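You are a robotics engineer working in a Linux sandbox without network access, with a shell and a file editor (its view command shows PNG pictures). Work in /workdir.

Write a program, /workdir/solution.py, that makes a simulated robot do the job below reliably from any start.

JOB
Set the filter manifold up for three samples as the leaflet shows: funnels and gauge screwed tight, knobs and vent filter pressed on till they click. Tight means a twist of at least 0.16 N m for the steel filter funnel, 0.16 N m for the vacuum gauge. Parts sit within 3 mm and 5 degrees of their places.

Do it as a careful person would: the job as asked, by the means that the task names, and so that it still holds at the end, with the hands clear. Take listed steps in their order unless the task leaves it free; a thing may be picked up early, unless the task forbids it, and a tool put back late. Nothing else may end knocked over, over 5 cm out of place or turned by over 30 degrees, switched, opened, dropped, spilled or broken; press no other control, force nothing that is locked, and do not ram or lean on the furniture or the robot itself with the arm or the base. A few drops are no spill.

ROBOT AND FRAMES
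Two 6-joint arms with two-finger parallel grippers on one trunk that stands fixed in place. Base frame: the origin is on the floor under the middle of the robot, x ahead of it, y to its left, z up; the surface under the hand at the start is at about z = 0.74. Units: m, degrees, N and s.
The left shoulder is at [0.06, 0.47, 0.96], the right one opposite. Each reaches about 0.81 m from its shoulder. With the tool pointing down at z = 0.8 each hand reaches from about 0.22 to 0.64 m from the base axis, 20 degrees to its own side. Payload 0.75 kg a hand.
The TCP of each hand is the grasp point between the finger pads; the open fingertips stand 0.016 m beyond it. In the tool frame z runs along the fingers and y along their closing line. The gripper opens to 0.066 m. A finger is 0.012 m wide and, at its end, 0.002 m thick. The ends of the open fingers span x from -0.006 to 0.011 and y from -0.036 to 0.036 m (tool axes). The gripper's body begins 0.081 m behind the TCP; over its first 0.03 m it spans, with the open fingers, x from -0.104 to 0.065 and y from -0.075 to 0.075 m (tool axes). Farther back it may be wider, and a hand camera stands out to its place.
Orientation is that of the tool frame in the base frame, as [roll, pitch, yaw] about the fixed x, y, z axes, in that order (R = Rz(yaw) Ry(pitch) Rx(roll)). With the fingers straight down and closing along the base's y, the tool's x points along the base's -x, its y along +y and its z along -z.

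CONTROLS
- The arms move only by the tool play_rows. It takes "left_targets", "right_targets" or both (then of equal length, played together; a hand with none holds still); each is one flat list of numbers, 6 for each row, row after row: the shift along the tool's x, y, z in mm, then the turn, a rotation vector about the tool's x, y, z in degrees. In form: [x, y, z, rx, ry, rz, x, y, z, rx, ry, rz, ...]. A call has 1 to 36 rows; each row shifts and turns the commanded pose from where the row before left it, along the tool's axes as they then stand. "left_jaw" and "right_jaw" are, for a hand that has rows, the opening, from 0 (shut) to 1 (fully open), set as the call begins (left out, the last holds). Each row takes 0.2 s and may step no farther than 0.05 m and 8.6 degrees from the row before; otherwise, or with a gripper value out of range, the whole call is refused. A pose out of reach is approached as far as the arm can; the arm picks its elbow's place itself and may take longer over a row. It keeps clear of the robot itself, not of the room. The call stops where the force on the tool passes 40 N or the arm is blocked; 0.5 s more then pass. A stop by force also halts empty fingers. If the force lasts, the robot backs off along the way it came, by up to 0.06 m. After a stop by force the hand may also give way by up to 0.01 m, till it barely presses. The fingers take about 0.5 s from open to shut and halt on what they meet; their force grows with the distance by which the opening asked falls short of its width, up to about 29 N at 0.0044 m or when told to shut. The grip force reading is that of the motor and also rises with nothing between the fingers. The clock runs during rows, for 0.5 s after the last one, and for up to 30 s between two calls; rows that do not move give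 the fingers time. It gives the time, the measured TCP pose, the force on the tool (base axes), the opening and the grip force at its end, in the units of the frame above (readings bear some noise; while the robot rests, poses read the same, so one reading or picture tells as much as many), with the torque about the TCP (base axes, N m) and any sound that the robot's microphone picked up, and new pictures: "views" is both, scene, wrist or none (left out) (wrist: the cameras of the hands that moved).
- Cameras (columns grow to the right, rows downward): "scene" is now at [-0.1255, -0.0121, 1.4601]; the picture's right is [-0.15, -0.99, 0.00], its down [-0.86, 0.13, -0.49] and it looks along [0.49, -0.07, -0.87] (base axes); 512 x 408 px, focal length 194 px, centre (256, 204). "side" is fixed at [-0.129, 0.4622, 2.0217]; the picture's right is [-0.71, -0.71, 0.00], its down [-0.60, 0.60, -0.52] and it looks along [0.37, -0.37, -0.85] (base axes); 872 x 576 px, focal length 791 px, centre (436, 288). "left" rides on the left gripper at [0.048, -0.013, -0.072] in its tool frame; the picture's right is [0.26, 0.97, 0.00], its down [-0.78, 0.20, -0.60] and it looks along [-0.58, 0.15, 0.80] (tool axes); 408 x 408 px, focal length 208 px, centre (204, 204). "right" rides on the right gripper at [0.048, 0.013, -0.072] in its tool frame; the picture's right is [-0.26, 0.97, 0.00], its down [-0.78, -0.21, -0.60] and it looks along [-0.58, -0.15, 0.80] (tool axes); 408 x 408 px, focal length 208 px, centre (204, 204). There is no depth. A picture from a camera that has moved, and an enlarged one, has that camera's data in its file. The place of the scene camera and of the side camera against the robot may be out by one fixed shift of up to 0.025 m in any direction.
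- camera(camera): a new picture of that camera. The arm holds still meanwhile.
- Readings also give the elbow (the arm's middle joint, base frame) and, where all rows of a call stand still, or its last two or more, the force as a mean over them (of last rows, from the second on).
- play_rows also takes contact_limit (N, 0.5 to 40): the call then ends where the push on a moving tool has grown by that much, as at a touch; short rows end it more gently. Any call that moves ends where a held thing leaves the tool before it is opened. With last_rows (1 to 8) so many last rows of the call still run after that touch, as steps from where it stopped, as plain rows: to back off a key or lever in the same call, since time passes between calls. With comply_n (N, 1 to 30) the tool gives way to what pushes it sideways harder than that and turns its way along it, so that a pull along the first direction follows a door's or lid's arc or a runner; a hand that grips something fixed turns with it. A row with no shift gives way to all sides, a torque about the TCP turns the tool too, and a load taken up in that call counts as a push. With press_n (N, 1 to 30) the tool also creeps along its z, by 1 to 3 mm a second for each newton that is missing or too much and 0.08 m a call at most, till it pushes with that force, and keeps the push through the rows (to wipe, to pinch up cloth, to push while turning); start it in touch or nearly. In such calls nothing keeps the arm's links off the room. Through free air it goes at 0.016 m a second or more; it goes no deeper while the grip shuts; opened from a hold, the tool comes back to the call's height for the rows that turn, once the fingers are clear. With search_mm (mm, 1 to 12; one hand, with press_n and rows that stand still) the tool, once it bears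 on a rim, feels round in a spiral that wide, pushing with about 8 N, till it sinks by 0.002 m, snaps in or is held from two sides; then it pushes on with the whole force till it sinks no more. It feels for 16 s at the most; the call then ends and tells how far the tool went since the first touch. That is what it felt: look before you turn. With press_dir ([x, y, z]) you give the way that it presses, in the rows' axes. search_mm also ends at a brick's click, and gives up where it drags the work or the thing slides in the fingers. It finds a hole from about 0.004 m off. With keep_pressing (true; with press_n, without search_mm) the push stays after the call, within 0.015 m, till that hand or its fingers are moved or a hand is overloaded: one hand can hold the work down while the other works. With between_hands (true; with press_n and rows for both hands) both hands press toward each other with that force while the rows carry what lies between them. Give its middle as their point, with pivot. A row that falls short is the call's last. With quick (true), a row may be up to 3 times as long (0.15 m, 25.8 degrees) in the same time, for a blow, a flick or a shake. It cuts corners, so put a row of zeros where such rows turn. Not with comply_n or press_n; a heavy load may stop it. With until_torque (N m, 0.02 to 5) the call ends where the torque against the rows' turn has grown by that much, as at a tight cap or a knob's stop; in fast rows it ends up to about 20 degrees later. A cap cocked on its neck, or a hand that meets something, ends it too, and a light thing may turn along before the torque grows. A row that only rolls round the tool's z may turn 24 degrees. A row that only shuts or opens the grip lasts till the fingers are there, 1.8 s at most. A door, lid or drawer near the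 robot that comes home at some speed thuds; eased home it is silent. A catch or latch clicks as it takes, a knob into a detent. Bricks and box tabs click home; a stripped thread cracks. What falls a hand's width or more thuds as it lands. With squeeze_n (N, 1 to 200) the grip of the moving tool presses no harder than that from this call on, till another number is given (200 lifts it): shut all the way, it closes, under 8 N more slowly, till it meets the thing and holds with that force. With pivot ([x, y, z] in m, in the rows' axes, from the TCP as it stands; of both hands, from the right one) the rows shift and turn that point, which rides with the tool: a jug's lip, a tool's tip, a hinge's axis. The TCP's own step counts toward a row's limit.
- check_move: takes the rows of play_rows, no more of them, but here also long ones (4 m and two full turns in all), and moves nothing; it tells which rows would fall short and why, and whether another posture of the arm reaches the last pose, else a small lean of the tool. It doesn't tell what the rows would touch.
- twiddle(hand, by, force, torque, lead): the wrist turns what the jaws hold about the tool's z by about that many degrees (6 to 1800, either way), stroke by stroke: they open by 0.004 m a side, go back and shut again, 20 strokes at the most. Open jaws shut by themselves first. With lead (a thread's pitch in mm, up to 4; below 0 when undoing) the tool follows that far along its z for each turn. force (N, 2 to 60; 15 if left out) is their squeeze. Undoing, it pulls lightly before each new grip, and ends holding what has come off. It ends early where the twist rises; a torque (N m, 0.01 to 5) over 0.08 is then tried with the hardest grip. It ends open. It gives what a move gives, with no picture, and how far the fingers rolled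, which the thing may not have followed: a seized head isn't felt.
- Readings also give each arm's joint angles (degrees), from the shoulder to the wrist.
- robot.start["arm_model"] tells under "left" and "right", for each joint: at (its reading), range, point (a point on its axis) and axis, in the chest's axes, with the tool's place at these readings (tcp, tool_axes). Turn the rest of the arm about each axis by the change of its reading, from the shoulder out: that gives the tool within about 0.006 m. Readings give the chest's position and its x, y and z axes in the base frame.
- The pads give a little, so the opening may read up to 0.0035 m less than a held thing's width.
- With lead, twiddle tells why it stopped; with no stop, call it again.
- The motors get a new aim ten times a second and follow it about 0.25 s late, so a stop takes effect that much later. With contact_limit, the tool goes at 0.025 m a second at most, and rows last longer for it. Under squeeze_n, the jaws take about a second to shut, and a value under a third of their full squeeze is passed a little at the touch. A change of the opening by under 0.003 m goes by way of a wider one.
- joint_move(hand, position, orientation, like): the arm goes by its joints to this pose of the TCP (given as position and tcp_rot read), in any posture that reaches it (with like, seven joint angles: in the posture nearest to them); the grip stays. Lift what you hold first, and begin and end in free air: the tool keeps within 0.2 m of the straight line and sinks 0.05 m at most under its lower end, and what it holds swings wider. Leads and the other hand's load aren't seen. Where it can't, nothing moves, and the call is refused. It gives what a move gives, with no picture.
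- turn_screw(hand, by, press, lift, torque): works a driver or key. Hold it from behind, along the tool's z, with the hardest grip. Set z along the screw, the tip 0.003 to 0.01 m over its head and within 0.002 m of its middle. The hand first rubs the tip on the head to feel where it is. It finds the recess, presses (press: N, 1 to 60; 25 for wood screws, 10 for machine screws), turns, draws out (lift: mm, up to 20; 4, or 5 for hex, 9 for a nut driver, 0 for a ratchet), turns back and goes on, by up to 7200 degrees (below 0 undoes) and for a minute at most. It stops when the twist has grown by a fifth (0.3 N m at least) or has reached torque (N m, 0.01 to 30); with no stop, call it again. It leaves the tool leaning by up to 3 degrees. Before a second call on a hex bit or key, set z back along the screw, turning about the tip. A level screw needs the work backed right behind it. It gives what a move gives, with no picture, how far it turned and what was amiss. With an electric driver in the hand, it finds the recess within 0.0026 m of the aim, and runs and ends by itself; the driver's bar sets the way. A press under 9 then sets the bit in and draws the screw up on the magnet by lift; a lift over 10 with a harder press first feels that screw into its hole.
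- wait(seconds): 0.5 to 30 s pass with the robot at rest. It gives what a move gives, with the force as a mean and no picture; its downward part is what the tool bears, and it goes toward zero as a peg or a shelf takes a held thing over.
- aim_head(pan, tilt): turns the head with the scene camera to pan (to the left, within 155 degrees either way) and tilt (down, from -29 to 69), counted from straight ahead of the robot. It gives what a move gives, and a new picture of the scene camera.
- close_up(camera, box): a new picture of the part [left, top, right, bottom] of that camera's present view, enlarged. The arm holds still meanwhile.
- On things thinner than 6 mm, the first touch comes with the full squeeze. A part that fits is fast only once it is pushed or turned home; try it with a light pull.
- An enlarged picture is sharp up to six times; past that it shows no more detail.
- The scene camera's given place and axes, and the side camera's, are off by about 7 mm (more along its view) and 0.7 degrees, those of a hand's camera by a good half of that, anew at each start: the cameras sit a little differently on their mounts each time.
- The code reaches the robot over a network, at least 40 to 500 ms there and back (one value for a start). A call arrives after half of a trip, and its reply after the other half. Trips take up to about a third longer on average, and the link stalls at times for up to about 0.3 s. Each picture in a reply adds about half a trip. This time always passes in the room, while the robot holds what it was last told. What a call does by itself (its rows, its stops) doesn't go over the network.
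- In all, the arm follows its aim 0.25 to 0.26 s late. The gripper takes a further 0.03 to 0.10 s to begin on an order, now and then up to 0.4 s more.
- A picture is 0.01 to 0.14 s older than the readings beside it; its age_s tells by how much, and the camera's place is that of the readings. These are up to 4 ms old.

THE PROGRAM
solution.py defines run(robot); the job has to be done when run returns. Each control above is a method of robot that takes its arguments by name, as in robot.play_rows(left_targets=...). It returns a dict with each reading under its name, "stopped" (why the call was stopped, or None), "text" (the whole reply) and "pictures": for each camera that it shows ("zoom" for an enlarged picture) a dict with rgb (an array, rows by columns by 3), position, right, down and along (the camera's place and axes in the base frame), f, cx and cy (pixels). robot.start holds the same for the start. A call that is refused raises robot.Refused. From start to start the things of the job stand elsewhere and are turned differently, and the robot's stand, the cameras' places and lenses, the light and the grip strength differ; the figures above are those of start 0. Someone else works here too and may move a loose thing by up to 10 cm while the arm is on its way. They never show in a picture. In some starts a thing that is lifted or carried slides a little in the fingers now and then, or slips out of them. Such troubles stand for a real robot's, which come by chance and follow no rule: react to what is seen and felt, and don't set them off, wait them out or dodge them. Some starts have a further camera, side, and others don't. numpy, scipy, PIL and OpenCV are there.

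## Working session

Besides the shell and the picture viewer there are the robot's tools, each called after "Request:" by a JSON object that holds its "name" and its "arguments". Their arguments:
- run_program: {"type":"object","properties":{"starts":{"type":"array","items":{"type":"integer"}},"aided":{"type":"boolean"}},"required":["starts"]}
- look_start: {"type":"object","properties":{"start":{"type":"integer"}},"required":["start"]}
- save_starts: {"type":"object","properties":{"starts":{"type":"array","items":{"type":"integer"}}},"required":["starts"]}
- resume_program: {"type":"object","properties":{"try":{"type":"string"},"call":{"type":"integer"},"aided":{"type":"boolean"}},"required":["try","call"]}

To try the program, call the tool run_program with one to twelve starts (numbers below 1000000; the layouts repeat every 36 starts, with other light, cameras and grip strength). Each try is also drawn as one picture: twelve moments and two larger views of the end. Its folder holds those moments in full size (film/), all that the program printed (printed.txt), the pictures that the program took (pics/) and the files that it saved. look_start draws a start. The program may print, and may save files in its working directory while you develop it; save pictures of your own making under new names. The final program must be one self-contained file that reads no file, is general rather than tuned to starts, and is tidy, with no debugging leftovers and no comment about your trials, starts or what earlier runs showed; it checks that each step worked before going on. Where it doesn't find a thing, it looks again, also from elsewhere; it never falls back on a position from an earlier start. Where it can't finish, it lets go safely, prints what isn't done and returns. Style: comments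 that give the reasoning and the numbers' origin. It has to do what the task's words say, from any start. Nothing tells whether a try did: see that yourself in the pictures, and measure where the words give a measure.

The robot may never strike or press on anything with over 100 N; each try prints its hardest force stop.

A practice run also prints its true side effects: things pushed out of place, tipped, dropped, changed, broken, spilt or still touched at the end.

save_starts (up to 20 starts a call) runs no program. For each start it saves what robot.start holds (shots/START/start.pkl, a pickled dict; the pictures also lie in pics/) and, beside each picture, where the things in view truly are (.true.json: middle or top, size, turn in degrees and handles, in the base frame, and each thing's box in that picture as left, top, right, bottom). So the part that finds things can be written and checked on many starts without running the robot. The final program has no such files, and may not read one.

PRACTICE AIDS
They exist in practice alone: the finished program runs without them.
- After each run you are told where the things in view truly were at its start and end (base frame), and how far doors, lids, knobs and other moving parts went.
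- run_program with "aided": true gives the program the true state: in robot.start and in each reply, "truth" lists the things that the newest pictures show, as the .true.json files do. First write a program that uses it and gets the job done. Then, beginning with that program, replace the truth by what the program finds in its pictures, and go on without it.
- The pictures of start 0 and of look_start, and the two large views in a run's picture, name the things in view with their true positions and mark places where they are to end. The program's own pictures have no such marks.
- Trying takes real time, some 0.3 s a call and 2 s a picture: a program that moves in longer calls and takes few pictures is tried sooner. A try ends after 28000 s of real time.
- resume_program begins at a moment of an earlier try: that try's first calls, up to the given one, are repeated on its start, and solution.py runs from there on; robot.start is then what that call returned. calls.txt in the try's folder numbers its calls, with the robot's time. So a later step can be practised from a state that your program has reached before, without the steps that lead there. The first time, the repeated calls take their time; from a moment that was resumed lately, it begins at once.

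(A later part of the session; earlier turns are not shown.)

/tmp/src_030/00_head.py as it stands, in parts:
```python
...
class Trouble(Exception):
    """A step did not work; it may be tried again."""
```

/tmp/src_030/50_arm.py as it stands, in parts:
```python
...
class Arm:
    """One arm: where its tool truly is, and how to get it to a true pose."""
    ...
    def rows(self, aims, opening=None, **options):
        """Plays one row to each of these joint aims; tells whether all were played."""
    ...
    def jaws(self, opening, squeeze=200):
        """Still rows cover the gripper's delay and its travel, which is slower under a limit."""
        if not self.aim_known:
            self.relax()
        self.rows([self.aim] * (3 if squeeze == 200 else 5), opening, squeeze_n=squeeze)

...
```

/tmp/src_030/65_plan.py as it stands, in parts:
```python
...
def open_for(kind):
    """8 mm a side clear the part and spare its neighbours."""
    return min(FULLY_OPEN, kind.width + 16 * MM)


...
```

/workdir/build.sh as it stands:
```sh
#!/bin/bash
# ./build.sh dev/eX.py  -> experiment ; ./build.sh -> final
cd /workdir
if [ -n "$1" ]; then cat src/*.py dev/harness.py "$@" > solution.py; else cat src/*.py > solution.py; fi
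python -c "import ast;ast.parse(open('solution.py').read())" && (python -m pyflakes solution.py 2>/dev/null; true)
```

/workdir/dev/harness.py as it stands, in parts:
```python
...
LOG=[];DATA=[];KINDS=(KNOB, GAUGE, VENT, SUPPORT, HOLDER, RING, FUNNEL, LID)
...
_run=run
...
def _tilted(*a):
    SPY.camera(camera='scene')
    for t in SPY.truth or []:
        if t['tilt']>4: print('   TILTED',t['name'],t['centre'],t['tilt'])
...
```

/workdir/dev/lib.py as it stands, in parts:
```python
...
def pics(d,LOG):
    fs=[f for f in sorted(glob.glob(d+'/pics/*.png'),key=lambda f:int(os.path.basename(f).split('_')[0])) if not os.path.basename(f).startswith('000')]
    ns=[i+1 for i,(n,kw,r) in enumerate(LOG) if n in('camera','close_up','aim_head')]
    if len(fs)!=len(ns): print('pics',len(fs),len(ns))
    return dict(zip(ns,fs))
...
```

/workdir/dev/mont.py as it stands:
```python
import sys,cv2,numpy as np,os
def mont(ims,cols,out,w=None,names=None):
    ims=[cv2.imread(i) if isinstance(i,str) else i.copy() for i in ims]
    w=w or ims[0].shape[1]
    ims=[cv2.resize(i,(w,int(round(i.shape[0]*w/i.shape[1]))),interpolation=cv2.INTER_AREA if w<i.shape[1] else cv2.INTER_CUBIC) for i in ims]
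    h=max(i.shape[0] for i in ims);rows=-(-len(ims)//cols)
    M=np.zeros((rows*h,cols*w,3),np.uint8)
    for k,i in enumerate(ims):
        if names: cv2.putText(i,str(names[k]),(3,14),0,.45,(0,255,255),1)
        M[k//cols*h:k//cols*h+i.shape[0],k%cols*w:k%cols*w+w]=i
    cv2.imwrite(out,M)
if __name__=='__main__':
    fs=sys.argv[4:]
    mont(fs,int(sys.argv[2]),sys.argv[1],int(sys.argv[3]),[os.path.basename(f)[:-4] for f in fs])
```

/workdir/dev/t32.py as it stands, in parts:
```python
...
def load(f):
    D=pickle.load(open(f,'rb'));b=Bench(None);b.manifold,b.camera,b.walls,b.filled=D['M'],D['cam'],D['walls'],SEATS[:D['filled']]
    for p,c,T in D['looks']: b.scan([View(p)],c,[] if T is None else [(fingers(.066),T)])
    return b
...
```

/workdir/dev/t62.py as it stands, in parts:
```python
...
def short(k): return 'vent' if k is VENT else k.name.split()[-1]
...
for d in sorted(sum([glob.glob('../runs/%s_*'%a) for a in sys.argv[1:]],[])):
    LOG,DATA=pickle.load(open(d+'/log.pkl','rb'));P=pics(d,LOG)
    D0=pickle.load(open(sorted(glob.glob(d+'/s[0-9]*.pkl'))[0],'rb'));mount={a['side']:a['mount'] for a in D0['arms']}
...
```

View /tmp/a.png

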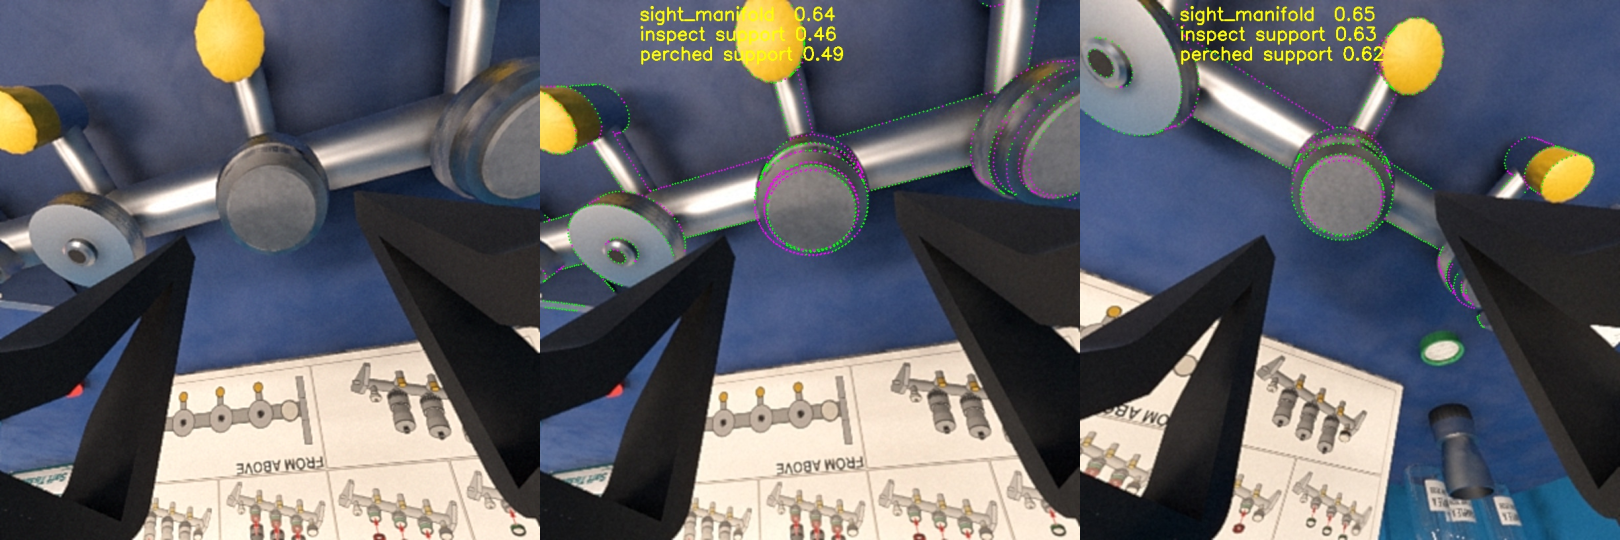

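```bash
cd /workdir && grep -ho "heard: [a-z ,]*" runs/0{26,29,30}_*/printed.txt | sort | uniq -c; cat > dev/e13.py <<'EOF'
# let go of loads at random points of the way, to exercise the recovery
def experiment(robot):
    rng=np.random.default_rng(int(abs(robot.start['left_position'][0]*1e4+robot.start['right_position'][1]*1e7)))
    follow=Arm.follow;drops=Counter()
    def new(arm,path,free=True,**o):
        who=sys._getframe(1).f_code.co_name,sys._getframe(2).f_code.co_name
        if arm.load and who[0]=='travel' and who[1] in('lower','put_down'):
            k=len(sys._getframe(1).f_locals['self'].bench.filled)
            if not drops[k] and rng.random()<0.3:
                drops[k]+=1;n=max(2,int(len(path)*rng.uniform(.15,.95)))
                follow(arm,path[:n],free,**o);arm.rows([arm.aim]*4,open_for(arm.load.kind));arm.jaws(0)
                raise Trouble('INJECTED drop of %s'%short(arm.load.kind))
        return follow(arm,path,free,**o)
    Arm.follow=new
    _run(robot);_tilted()
EOF
./build.sh dev/e13.py
```

```text
      3 heard: pop
    147 heard: snap
```

Request:
{"name": "run_program", "arguments": {"starts": [58,59,60,61,90,91,92,93], "aided": true}}

```text
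start 58: the program ran to its end; ended at 891 s after 268 calls; force stops 0; side effects: none; picture: runs/031_start58/film.png
truly, at the start (base frame, m): steel filter support middle [0.568, -0.059, 0.746], turned 47.0 degrees; green membrane holder middle [0.281, -0.075, 0.745], turned 127.0 degrees; red seal ring middle [0.291, -0.26, 0.745], turned -176.0 degrees; funnel lid middle [0.466, -0.547, 0.753], turned -95.0 degrees; steel filter support middle [0.304, 0.124, 0.746], turned -70.0 degrees; green membrane holder middle [0.402, 0.32, 0.745], turned -165.0 degrees; red seal ring middle [0.375, -0.476, 0.745], turned 104.0 degrees; funnel lid middle [0.318, -0.639, 0.753], turned -179.0 degrees; steel filter support middle [0.322, 0.21, 0.746], turned -111.0 degrees; green membrane holder middle [0.397, 0.172, 0.745], turned 65.0 degrees; red seal ring middle [0.305, -0.462, 0.745], turned 92.0 degrees; funnel lid middle [0.606, -0.626, 0.753], turned 71.0 degrees; steel filter funnel middle [0.405, 0.053, 0.786], turned -9.0 degrees; yellow valve knob middle [0.306, -0.395, 0.749], turned 109.0 degrees; steel filter funnel middle [0.527, 0.159, 0.786], turned 82.0 degrees; yellow valve knob middle [0.349, -0.56, 0.749], turned 159.0 degrees
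truly, at the end (base frame, m): steel filter support middle [0.568, -0.059, 0.746], turned 47.0 degrees; green membrane holder middle [0.281, -0.075, 0.745], turned 127.0 degrees; red seal ring middle [0.291, -0.26, 0.745], turned -176.0 degrees; funnel lid middle [0.466, -0.547, 0.753], turned -95.0 degrees; steel filter support middle [0.304, 0.124, 0.746], turned -70.0 degrees; green membrane holder middle [0.402, 0.32, 0.745], turned -165.0 degrees; red seal ring middle [0.375, -0.476, 0.745], turned 104.0 degrees; funnel lid middle [0.318, -0.639, 0.753], turned -179.0 degrees; steel filter support middle [0.322, 0.21, 0.746], turned -111.0 degrees; green membrane holder middle [0.397, 0.172, 0.745], turned 65.0 degrees; red seal ring middle [0.305, -0.462, 0.745], turned 92.0 degrees; funnel lid middle [0.606, -0.626, 0.753], turned 71.0 degrees; steel filter funnel middle [0.405, 0.053, 0.786], turned -9.0 degrees; yellow valve knob middle [0.379, -0.2, 0.789], turned -160.0 degrees; steel filter funnel middle [0.527, 0.159, 0.786], turned 82.0 degrees; yellow valve knob middle [0.379, -0.105, 0.789], turned -66.0 degrees

start 59: the program ran to its end; ended at 3063 s after 1028 calls; force stops 0; side effects: none; picture: runs/031_start59/film.png
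truly, at the start (base frame, m): steel filter support middle [0.521, 0.147, 0.746], turned -162.0 degrees; green membrane holder middle [0.342, 0.043, 0.745], turned -48.0 degrees; red seal ring middle [0.396, -0.498, 0.745], turned 127.0 degrees; funnel lid middle [0.52, -0.603, 0.753], turned 23.0 degrees; steel filter support middle [0.367, 0.338, 0.746], turned -160.0 degrees; green membrane holder middle [0.472, 0.072, 0.745], turned 97.0 degrees; red seal ring middle [0.326, -0.731, 0.745], turned -121.0 degrees; funnel lid middle [0.625, -0.331, 0.753], turned 9.0 degrees; steel filter support middle [0.63, 0.175, 0.746], turned 150.0 degrees; green membrane holder middle [0.521, 0.224, 0.745], turned 53.0 degrees; red seal ring middle [0.691, -0.43, 0.745], turned -177.0 degrees; funnel lid middle [0.621, -0.583, 0.753], turned -41.0 degrees; steel filter funnel middle [0.626, 0.292, 0.786], turned -48.0 degrees; yellow valve knob middle [0.32, -0.578, 0.749], turned -90.0 degrees; steel filter funnel middle [0.335, -0.114, 0.786], turned 102.0 degrees; yellow valve knob middle [0.371, -0.272, 0.749], turned -84.0 degrees
truly, at the end (base frame, m): steel filter support middle [0.485, -0.2, 0.813], turned -89.0 degrees; green membrane holder middle [0.485, -0.105, 0.821], turned -139.0 degrees; red seal ring middle [0.484, -0.2, 0.828], turned 137.0 degrees; funnel lid middle [0.485, -0.105, 0.897], turned -130.0 degrees; steel filter support middle [0.485, -0.105, 0.813], turned 110.0 degrees; green membrane holder middle [0.485, -0.295, 0.821], turned 103.0 degrees; red seal ring middle [0.485, -0.105, 0.828], turned -137.0 degrees; funnel lid middle [0.485, -0.2, 0.897], turned -11.0 degrees; steel filter support middle [0.485, -0.295, 0.813], turned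 -1.0 degrees; green membrane holder middle [0.485, -0.2, 0.821], turned -33.0 degrees; red seal ring middle [0.485, -0.295, 0.828], turned -117.0 degrees; funnel lid middle [0.557, -0.3, 0.754], turned -46.0 degrees; steel filter funnel middle [0.485, -0.2, 0.844], turned -109.0 degrees; yellow valve knob middle [0.429, -0.105, 0.789], turned 104.0 degrees; steel filter funnel middle [0.485, -0.105, 0.844], turned 42.0 degrees; yellow valve knob middle [0.429, -0.295, 0.789], turned -69.0 degrees

start 60: the program ran to its end; ended at 1656 s after 706 calls; force stops 0; side effects: none; picture: runs/031_start60/film.png
truly, at the start (base frame, m): steel filter support middle [0.309, -0.126, 0.746], turned 88.0 degrees; green membrane holder middle [0.38, 0.082, 0.745], turned 27.0 degrees; red seal ring middle [0.698, -0.497, 0.745], turned 118.0 degrees; funnel lid middle [0.48, -0.483, 0.753], turned 29.0 degrees; steel filter support middle [0.283, -0.044, 0.746], turned 58.0 degrees; green membrane holder middle [0.583, -0.005, 0.745], turned 56.0 degrees; red seal ring middle [0.423, -0.609, 0.745], turned -42.0 degrees; funnel lid middle [0.582, -0.327, 0.753], turned -105.0 degrees; steel filter support middle [0.347, 0.229, 0.746], turned 133.0 degrees; green membrane holder middle [0.512, 0.306, 0.745], turned -21.0 degrees; red seal ring middle [0.337, -0.559, 0.745], turned 159.0 degrees; funnel lid middle [0.623, -0.713, 0.753], turned -140.0 degrees; steel filter funnel middle [0.514, 0.199, 0.786], turned -4.0 degrees; yellow valve knob middle [0.301, -0.338, 0.749], turned -34.0 degrees; steel filter funnel middle [0.482, 0.106, 0.786], turned -147.0 degrees; yellow valve knob middle [0.325, -0.404, 0.749], turned 79.0 degrees
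truly, at the end (base frame, m): steel filter support middle [0.435, -0.2, 0.813], turned 89.0 degrees; green membrane holder middle [0.434, -0.105, 0.821], turned 27.0 degrees; red seal ring middle [0.436, -0.294, 0.828], turned -133.0 degrees; funnel lid middle [0.435, -0.104, 0.897], turned 121.0 degrees; steel filter support middle [0.435, -0.105, 0.813], turned 29.0 degrees; green membrane holder middle [0.436, -0.294, 0.821], turned -124.0 degrees; red seal ring middle [0.435, -0.2, 0.828], turned 38.0 degrees; funnel lid middle [0.435, -0.199, 0.897], turned 15.0 degrees; steel filter support middle [0.435, -0.295, 0.813], turned 118.0 degrees; green membrane holder middle [0.434, -0.2, 0.821], turned -141.0 degrees; red seal ring middle [0.434, -0.105, 0.828], turned 70.0 degrees; funnel lid middle [0.436, -0.295, 0.897], turned -110.0 degrees; steel filter funnel middle [0.435, -0.2, 0.844], turned 36.0 degrees; yellow valve knob middle [0.379, -0.2, 0.789], turned -63.0 degrees; steel filter funnel middle [0.435, -0.295, 0.844], turned -173.0 degrees; yellow valve knob middle [0.379, -0.105, 0.789], turned -116.0 degrees

start 61: the program ran to its end; ended at 2654 s after 1028 calls; force stops 0; side effects: none; picture: runs/031_start61/film.png
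truly, at the start (base frame, m): steel filter support middle [0.278, -0.164, 0.746], turned 79.0 degrees; green membrane holder middle [0.292, 0.042, 0.745], turned -48.0 degrees; red seal ring middle [0.346, -0.523, 0.745], turned 10.0 degrees; funnel lid middle [0.307, -0.42, 0.753], turned -155.0 degrees; steel filter support middle [0.566, 0.039, 0.746], turned 109.0 degrees; green membrane holder middle [0.369, 0.268, 0.745], turned -52.0 degrees; red seal ring middle [0.257, -0.324, 0.745], turned 141.0 degrees; funnel lid middle [0.478, -0.594, 0.753], turned -131.0 degrees; steel filter support middle [0.243, 0.254, 0.746], turned 97.0 degrees; green membrane holder middle [0.369, 0.175, 0.745], turned -17.0 degrees; red seal ring middle [0.299, -0.246, 0.745], turned -13.0 degrees; funnel lid middle [0.277, -0.61, 0.753], turned -21.0 degrees; steel filter funnel middle [0.663, 0.294, 0.786], turned -132.0 degrees; yellow valve knob middle [0.289, -0.536, 0.749], turned 65.0 degrees; steel filter funnel middle [0.472, 0.174, 0.786], turned 121.0 degrees; yellow valve knob middle [0.668, -0.416, 0.749], turned 10.0 degrees
truly, at the end (base frame, m): steel filter support middle [0.436, -0.005, 0.813], turned 19.0 degrees; green membrane holder middle [0.436, -0.004, 0.821], turned -41.0 degrees; red seal ring middle [0.435, -0.1, 0.828], turned 120.0 degrees; funnel lid middle [0.435, -0.194, 0.897], turned 95.0 degrees; steel filter support middle [0.435, -0.195, 0.813], turned 94.0 degrees; green membrane holder middle [0.435, -0.099, 0.821], turned 128.0 degrees; red seal ring middle [0.435, -0.195, 0.828], turned 117.0 degrees; funnel lid middle [0.435, -0.004, 0.897], turned -9.0 degrees; steel filter support middle [0.435, -0.1, 0.813], turned 66.0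 degrees; green membrane holder middle [0.435, -0.194, 0.821], turned 25.0 degrees; red seal ring middle [0.435, -0.004, 0.828], turned 2.0 degrees; funnel lid middle [0.436, -0.1, 0.897], turned 9.0 degrees; steel filter funnel middle [0.435, -0.195, 0.844], turned -145.0 degrees; yellow valve knob middle [0.379, -0.005, 0.789], turned -160.0 degrees; steel filter funnel middle [0.435, -0.005, 0.844], turned 166.0 degrees; yellow valve knob middle [0.379, -0.1, 0.789], turned -63.0 degrees

start 90: the program ran to its end; ended at 898 s after 297 calls; force stops 0; side effects: none; picture: runs/031_start90/film.png
truly, at the start (base frame, m): steel filter support middle [0.381, 0.311, 0.746], turned 17.0 degrees; green membrane holder middle [0.384, 0.217, 0.745], turned 117.0 degrees; red seal ring middle [0.602, -0.233, 0.745], turned -162.0 degrees; funnel lid middle [0.464, -0.764, 0.753], turned -169.0 degrees; steel filter support middle [0.264, 0.102, 0.746], turned 161.0 degrees; green membrane holder middle [0.324, -0.018, 0.745], turned -87.0 degrees; red seal ring middle [0.562, -0.326, 0.745], turned -146.0 degrees; funnel lid middle [0.374, -0.645, 0.753], turned 91.0 degrees; steel filter support middle [0.268, 0.191, 0.746], turned -94.0 degrees; green membrane holder middle [0.561, 0.138, 0.745], turned -169.0 degrees; red seal ring middle [0.471, -0.48, 0.745], turned -102.0 degrees; funnel lid middle [0.66, -0.546, 0.753], turned -8.0 degrees; steel filter funnel middle [0.474, 0.158, 0.786], turned 2.0 degrees; yellow valve knob middle [0.463, -0.672, 0.749], turned -97.0 degrees; steel filter funnel middle [0.345, 0.131, 0.786], turned -98.0 degrees; yellow valve knob middle [0.328, -0.247, 0.749], turned 30.0 degrees
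truly, at the end (base frame, m): steel filter support middle [0.381, 0.311, 0.746], turned 17.0 degrees; green membrane holder middle [0.384, 0.217, 0.745], turned 117.0 degrees; red seal ring middle [0.602, -0.233, 0.745], turned -162.0 degrees; funnel lid middle [0.464, -0.764, 0.753], turned -169.0 degrees; steel filter support middle [0.264, 0.102, 0.746], turned 161.0 degrees; green membrane holder middle [0.324, -0.018, 0.745], turned -87.0 degrees; red seal ring middle [0.562, -0.326, 0.745], turned -146.0 degrees; funnel lid middle [0.374, -0.645, 0.753], turned 91.0 degrees; steel filter support middle [0.268, 0.191, 0.746], turned -94.0 degrees; green membrane holder middle [0.561, 0.138, 0.745], turned -169.0 degrees; red seal ring middle [0.471, -0.48, 0.745], turned -102.0 degrees; funnel lid middle [0.66, -0.546, 0.753], turned -8.0 degrees; steel filter funnel middle [0.474, 0.158, 0.786], turned 2.0 degrees; yellow valve knob middle [0.356, -0.308, 0.749], turned 60.0 degrees; steel filter funnel middle [0.345, 0.131, 0.786], turned -98.0 degrees; yellow valve knob middle [0.379, -0.2, 0.789], turned 167.0 degrees

start 91: the program ran to its end; ended at 1878 s after 728 calls; force stops 0; side effects: none; picture: runs/031_start91/film.png
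truly, at the start (base frame, m): steel filter support middle [0.464, 0.132, 0.746], turned 69.0 degrees; green membrane holder middle [0.612, -0.293, 0.745], turned 142.0 degrees; red seal ring middle [0.595, -0.52, 0.745], turned 40.0 degrees; funnel lid middle [0.515, -0.806, 0.753], turned -107.0 degrees; steel filter support middle [0.528, 0.212, 0.746], turned -135.0 degrees; green membrane holder middle [0.622, -0.04, 0.745], turned 93.0 degrees; red seal ring middle [0.538, -0.635, 0.745], turned -112.0 degrees; funnel lid middle [0.329, -0.674, 0.753], turned 126.0 degrees; steel filter support middle [0.425, 0.009, 0.746], turned 168.0 degrees; green membrane holder middle [0.693, 0.213, 0.745], turned -109.0 degrees; red seal ring middle [0.396, -0.761, 0.745], turned 170.0 degrees; funnel lid middle [0.7, -0.617, 0.753], turned 163.0 degrees; steel filter funnel middle [0.522, 0.05, 0.786], turned -4.0 degrees; yellow valve knob middle [0.324, -0.522, 0.749], turned -172.0 degrees; steel filter funnel middle [0.32, 0.182, 0.786], turned -150.0 degrees; yellow valve knob middle [0.376, -0.531, 0.749], turned 174.0 degrees
truly, at the end (base frame, m): steel filter support middle [0.485, -0.345, 0.813], turned -114.0 degrees; green membrane holder middle [0.485, -0.155, 0.821], turned -139.0 degrees; red seal ring middle [0.485, -0.154, 0.828], turned -50.0 degrees; funnel lid middle [0.515, -0.806, 0.753], turned -107.0 degrees; steel filter support middle [0.485, -0.251, 0.813], turned 180.0 degrees; green membrane holder middle [0.485, -0.345, 0.821], turned 39.0 degrees; red seal ring middle [0.485, -0.25, 0.828], turned -82.0 degrees; funnel lid middle [0.329, -0.674, 0.753], turned 126.0 degrees; steel filter support middle [0.484, -0.155, 0.813],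 turned -103.0 degrees; green membrane holder middle [0.485, -0.25, 0.821], turned 150.0 degrees; red seal ring middle [0.442, -0.251, 0.809], turned -91.0 degrees; funnel lid middle [0.7, -0.617, 0.753], turned 163.0 degrees; steel filter funnel middle [0.522, 0.05, 0.786], turned -4.0 degrees; yellow valve knob middle [0.429, -0.155, 0.789], turned -156.0 degrees; steel filter funnel middle [0.32, 0.182, 0.786], turned -150.0 degrees; yellow valve knob middle [0.429, -0.25, 0.789], turned -172.0 degrees

start 92: the program ran to its end; ended at 2341 s after 921 calls; force stops 0; side effects: none; picture: runs/031_start92/film.png
truly, at the start (base frame, m): steel filter support middle [0.276, 0.327, 0.746], turned 64.0 degrees; green membrane holder middle [0.452, 0.432, 0.745], turned -124.0 degrees; red seal ring middle [0.601, -0.385, 0.745], turned 81.0 degrees; funnel lid middle [0.465, -0.391, 0.753], turned 155.0 degrees; steel filter support middle [0.319, -0.14, 0.746], turned 44.0 degrees; green membrane holder middle [0.557, 0.088, 0.745], turned 19.0 degrees; red seal ring middle [0.382, -0.56, 0.745], turned -38.0 degrees; funnel lid middle [0.303, -0.406, 0.753], turned 9.0 degrees; steel filter support middle [0.288, 0.051, 0.746], turned -12.0 degrees; green membrane holder middle [0.493, 0.186, 0.745], turned 20.0 degrees; red seal ring middle [0.504, -0.505, 0.745], turned 153.0 degrees; funnel lid middle [0.641, -0.548, 0.753], turned 151.0 degrees; steel filter funnel middle [0.671, 0.203, 0.786], turned 40.0 degrees; yellow valve knob middle [0.562, -0.248, 0.749], turned 162.0 degrees; steel filter funnel middle [0.378, 0.207, 0.786], turned 55.0 degrees; yellow valve knob middle [0.575, -0.663, 0.749], turned 149.0 degrees
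truly, at the end (base frame, m): steel filter support middle [0.435, -0.195, 0.813], turned 125.0 degrees; green membrane holder middle [0.435, -0.005, 0.821], turned 161.0 degrees; red seal ring middle [0.436, -0.195, 0.828], turned -100.0 degrees; funnel lid middle [0.599, -0.222, 0.753], turned 178.0 degrees; steel filter support middle [0.435, -0.005, 0.813], turned 104.0 degrees; green membrane holder middle [0.436, -0.195, 0.821], turned -109.0 degrees; red seal ring middle [0.436, -0.004, 0.828], turned 37.0 degrees; funnel lid middle [0.435, -0.1, 0.897], turned -10.0 degrees; steel filter support middle [0.435, -0.1, 0.813], turned -55.0 degrees; red seal ring middle [0.436, -0.1, 0.828], turned 152.0 degrees; funnel lid middle [0.435, -0.006, 0.897], turned -103.0 degrees; steel filter funnel middle [0.435, -0.195, 0.844], turned 40.0 degrees; yellow valve knob middle [0.379, -0.195, 0.789], turned 116.0 degrees; steel filter funnel middle [0.435, -0.1, 0.844], turned 65.0 degrees; yellow valve knob middle [0.379, -0.1, 0.789], turned -12.0 degrees; steel filter funnel middle [0.435, -0.005, 0.844], turned -52.0 degrees

start 93: the program ran to its end; ended at 309 s after 129 calls; force stops 0; side effects: none; picture: runs/031_start93/film.png
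truly, at the start (base frame, m): steel filter support middle [0.279, -0.002, 0.746], turned -105.0 degrees; green membrane holder middle [0.58, -0.153, 0.745], turned -131.0 degrees; red seal ring middle [0.317, -0.232, 0.745], turned 72.0 degrees; funnel lid middle [0.283, -0.473, 0.753], turned 27.0 degrees; steel filter support middle [0.276, 0.141, 0.746], turned -105.0 degrees; green membrane holder middle [0.378, 0.116, 0.745], turned -14.0 degrees; red seal ring middle [0.296, -0.695, 0.745], turned -145.0 degrees; funnel lid middle [0.527, -0.536, 0.753], turned -13.0 degrees; steel filter support middle [0.312, 0.231, 0.746], turned -97.0 degrees; green membrane holder middle [0.451, 0.371, 0.745], turned -17.0 degrees; red seal ring middle [0.446, -0.745, 0.745], turned 101.0 degrees; funnel lid middle [0.294, -0.575, 0.753], turned 68.0 degrees; steel filter funnel middle [0.566, -0.253, 0.786], turned 86.0 degrees; yellow valve knob middle [0.509, -0.599, 0.749], turned 98.0 degrees; steel filter funnel middle [0.388, 0.231, 0.786], turned 84.0 degrees; yellow valve knob middle [0.543, -0.397, 0.749], turned -80.0 degrees
truly, at the end (base frame, m): steel filter support middle [0.279, -0.002, 0.746], turned -105.0 degrees; green membrane holder middle [0.58, -0.153, 0.745], turned -131.0 degrees; red seal ring middle [0.317, -0.232, 0.745], turned 72.0 degrees; funnel lid middle [0.283, -0.473, 0.753], turned 27.0 degrees; steel filter support middle [0.276, 0.141, 0.746], turned -105.0 degrees; green membrane holder middle [0.378, 0.116, 0.745], turned -14.0 degrees; red seal ring middle [0.296, -0.695, 0.745], turned -145.0 degrees; funnel lid middle [0.527, -0.536, 0.753], turned -13.0 degrees; steel filter support middle [0.312, 0.231, 0.746],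 turned -97.0 degrees; green membrane holder middle [0.451, 0.371, 0.745], turned -17.0 degrees; red seal ring middle [0.446, -0.745, 0.745], turned 101.0 degrees; funnel lid middle [0.294, -0.575, 0.753], turned 68.0 degrees; steel filter funnel middle [0.566, -0.253, 0.786], turned 86.0 degrees; yellow valve knob middle [0.392, -0.171, 0.749], turned 12.0 degrees; steel filter funnel middle [0.388, 0.231, 0.786], turned 84.0 degrees; yellow valve knob middle [0.379, -0.2, 0.789], turned -64.0 degrees
```

```bash
cd /workdir; for d in runs/031_*; do echo "== $d drops $(grep -c INJECTED $d/printed.txt) slips $(grep -c 'Setback.*left the tool' $d/printed.txt)"; grep -v '^$' $d/printed.txt | tr -s ' ' | grep -E "Setback|TILTED|FALLEN|Giving|CRASH" | cut -c1-90 | uniq -c | tail -7; done
```

```text
== runs/031_start58 drops 2 slips 0
      1 Setback: INJECTED drop of knob.
      1 Setback: INJECTED drop of gauge.
      6 Setback: no vacuum gauge is in sight and in reach.
      1 Giving up: the vacuum gauge could not be fitted.
== runs/031_start59 drops 7 slips 0
      1  FALLEN 24 -> 0
      1 Setback: the funnel lid is not where it was.
      1  TILTED funnel lid [0.557, -0.3, 0.754] 139
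      1  FALLEN 64 -> 90
      1 Setback: the funnel lid is not where it was.
      1 Giving up: the funnel lid could not be fitted.
      1  TILTED funnel lid [0.557, -0.3, 0.754] 139
== runs/031_start60 drops 7 slips 2
      1 Setback: INJECTED drop of support.
      1 Setback: INJECTED drop of holder.
      1 Setback: the right hand was stopped: stopped in row 16 (right hand): the held thing left t
      1 Setback: INJECTED drop of ring.
      1 Setback: the left hand was stopped: stopped in row 13 (left hand): the held thing left the
      2 Setback: INJECTED drop of funnel.
      1 Setback: INJECTED drop of lid.
== runs/031_start61 drops 11 slips 0
      1  FALLEN 174 -> 90
      1  FALLEN 90 -> 0
      1 Setback: INJECTED drop of support.
      1 Setback: INJECTED drop of holder.
      2 Setback: INJECTED drop of ring.
      2 Setback: INJECTED drop of funnel.
      2 Setback: INJECTED drop of lid.
== runs/031_start90 drops 2 slips 0
      1 Setback: no valve knob is in sight and in reach.
      1  TILTED yellow valve knob [0.356, -0.308, 0.749] 180
      1 Setback: no valve knob is in sight and in reach.
      1  TILTED yellow valve knob [0.356, -0.308, 0.749] 180
      1 Setback: no valve knob is in sight and in reach.
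      1 Giving up: the valve knob could not be fitted.
      1  TILTED yellow valve knob [0.356, -0.308, 0.749] 180
== runs/031_start91 drops 7 slips 4
      1 Setback: no seal ring is in sight and in reach.
      1  TILTED red seal ring [0.442, -0.251, 0.809] 21
      1 Setback: no seal ring is in sight and in reach.
      1  TILTED red seal ring [0.442, -0.251, 0.809] 21
      1 Setback: no seal ring is in sight and in reach.
      1 Giving up: the seal ring could not be fitted.
      1  TILTED red seal ring [0.442, -0.251, 0.809] 21
== runs/031_start92 drops 6 slips 2
      1 Setback: INJECTED drop of holder.
      2 Setback: INJECTED drop of ring.
      1 Setback: the right hand was stopped: stopped in row 12 (right hand): the held thing left t
      1 Setback: INJECTED drop of funnel.
      1 Setback: INJECTED drop of lid.
      7 Setback: no funnel lid is in sight and in reach.
      1 Giving up: the funnel lid could not be fitted.
== runs/031_start93 drops 1 slips 0
      1 Setback: the valve knob is not where it was.
      1 Setback: INJECTED drop of knob.
      7 Setback: no valve knob is in sight and in reach.
      1 Giving up: the valve knob could not be fitted.
```

```bash
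cd /workdir/dev && cat > t63.py <<'EOF'
# last survey's middle close-up of each failed run
from lib import *
ims=[]
for s in sys.argv[2:]:
    s,k=(s.split(':')+['1'])[:2]
    d='../runs/%s_start%s'%(sys.argv[1],s);LOG,_=pickle.load(open(d+'/log.pkl','rb'));P=pics(d,LOG)
    ns=[n for n in P if LOG[n-1][0]=='close_up'][-6:];im=cv2.imread(P[ns[int(k)]]);cv2.putText(im,s,(10,30),0,1,(0,255,255),2);ims.append(cv2.resize(im,(640,480)))
mont(ims,3,'/tmp/a.png',600)
EOF
python t63.py 031 58 59:4 90 91 92:4 93
```

```text
(no output)
```

View /tmp/a.png

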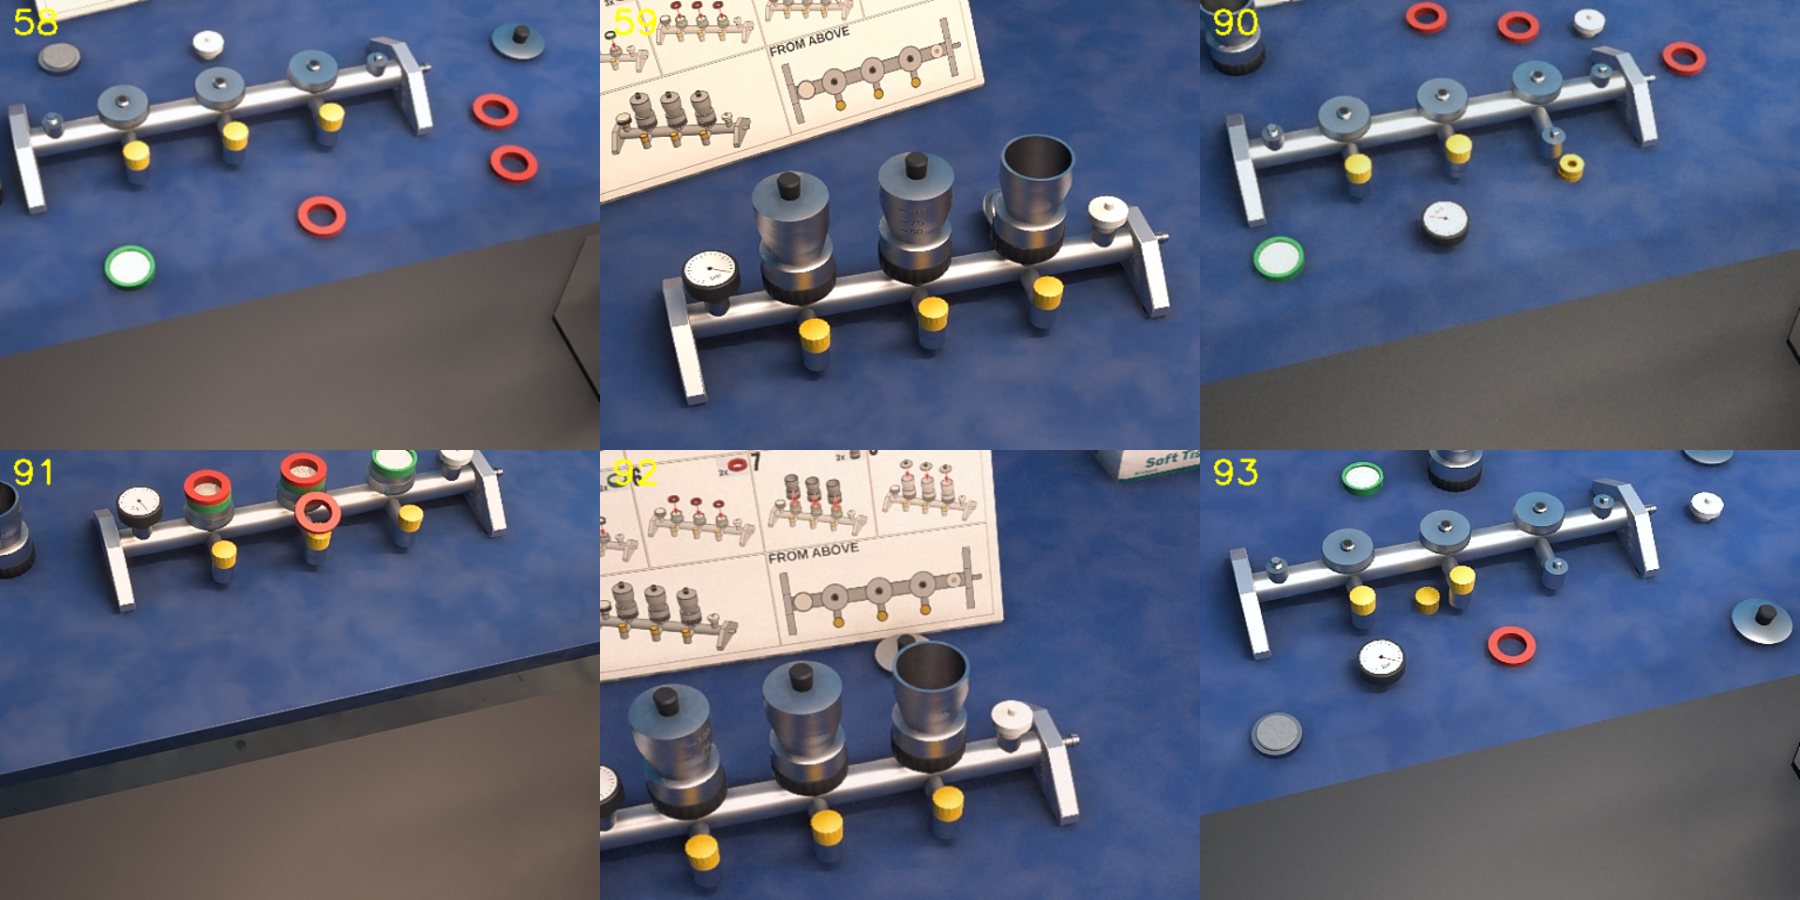

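```bash
cd /workdir && diff -r src /tmp/src_030 && echo same; wc -l src/*.py; cat build.sh; ls runs | tail -10
```

```text
same
   36 src/00_head.py
   77 src/10_geometry.py
  110 src/20_shapes.py
  199 src/30_vision.py
   95 src/40_things.py
  206 src/45_finding.py
  291 src/50_arm.py
  176 src/60_bench.py
  219 src/65_plan.py
  485 src/70_job.py
   12 src/90_run.py
 1906 total
#!/bin/bash
# ./build.sh dev/eX.py  -> experiment ; ./build.sh -> final
cd /workdir
if [ -n "$1" ]; then cat src/*.py dev/harness.py "$@" > solution.py; else cat src/*.py > solution.py; fi
python -c "import ast;ast.parse(open('solution.py').read())" && (python -m pyflakes solution.py 2>/dev/null; true)
030_start56
030_start57
031_start58
031_start59
031_start60
031_start61
031_start90
031_start91
031_start92
031_start93
```

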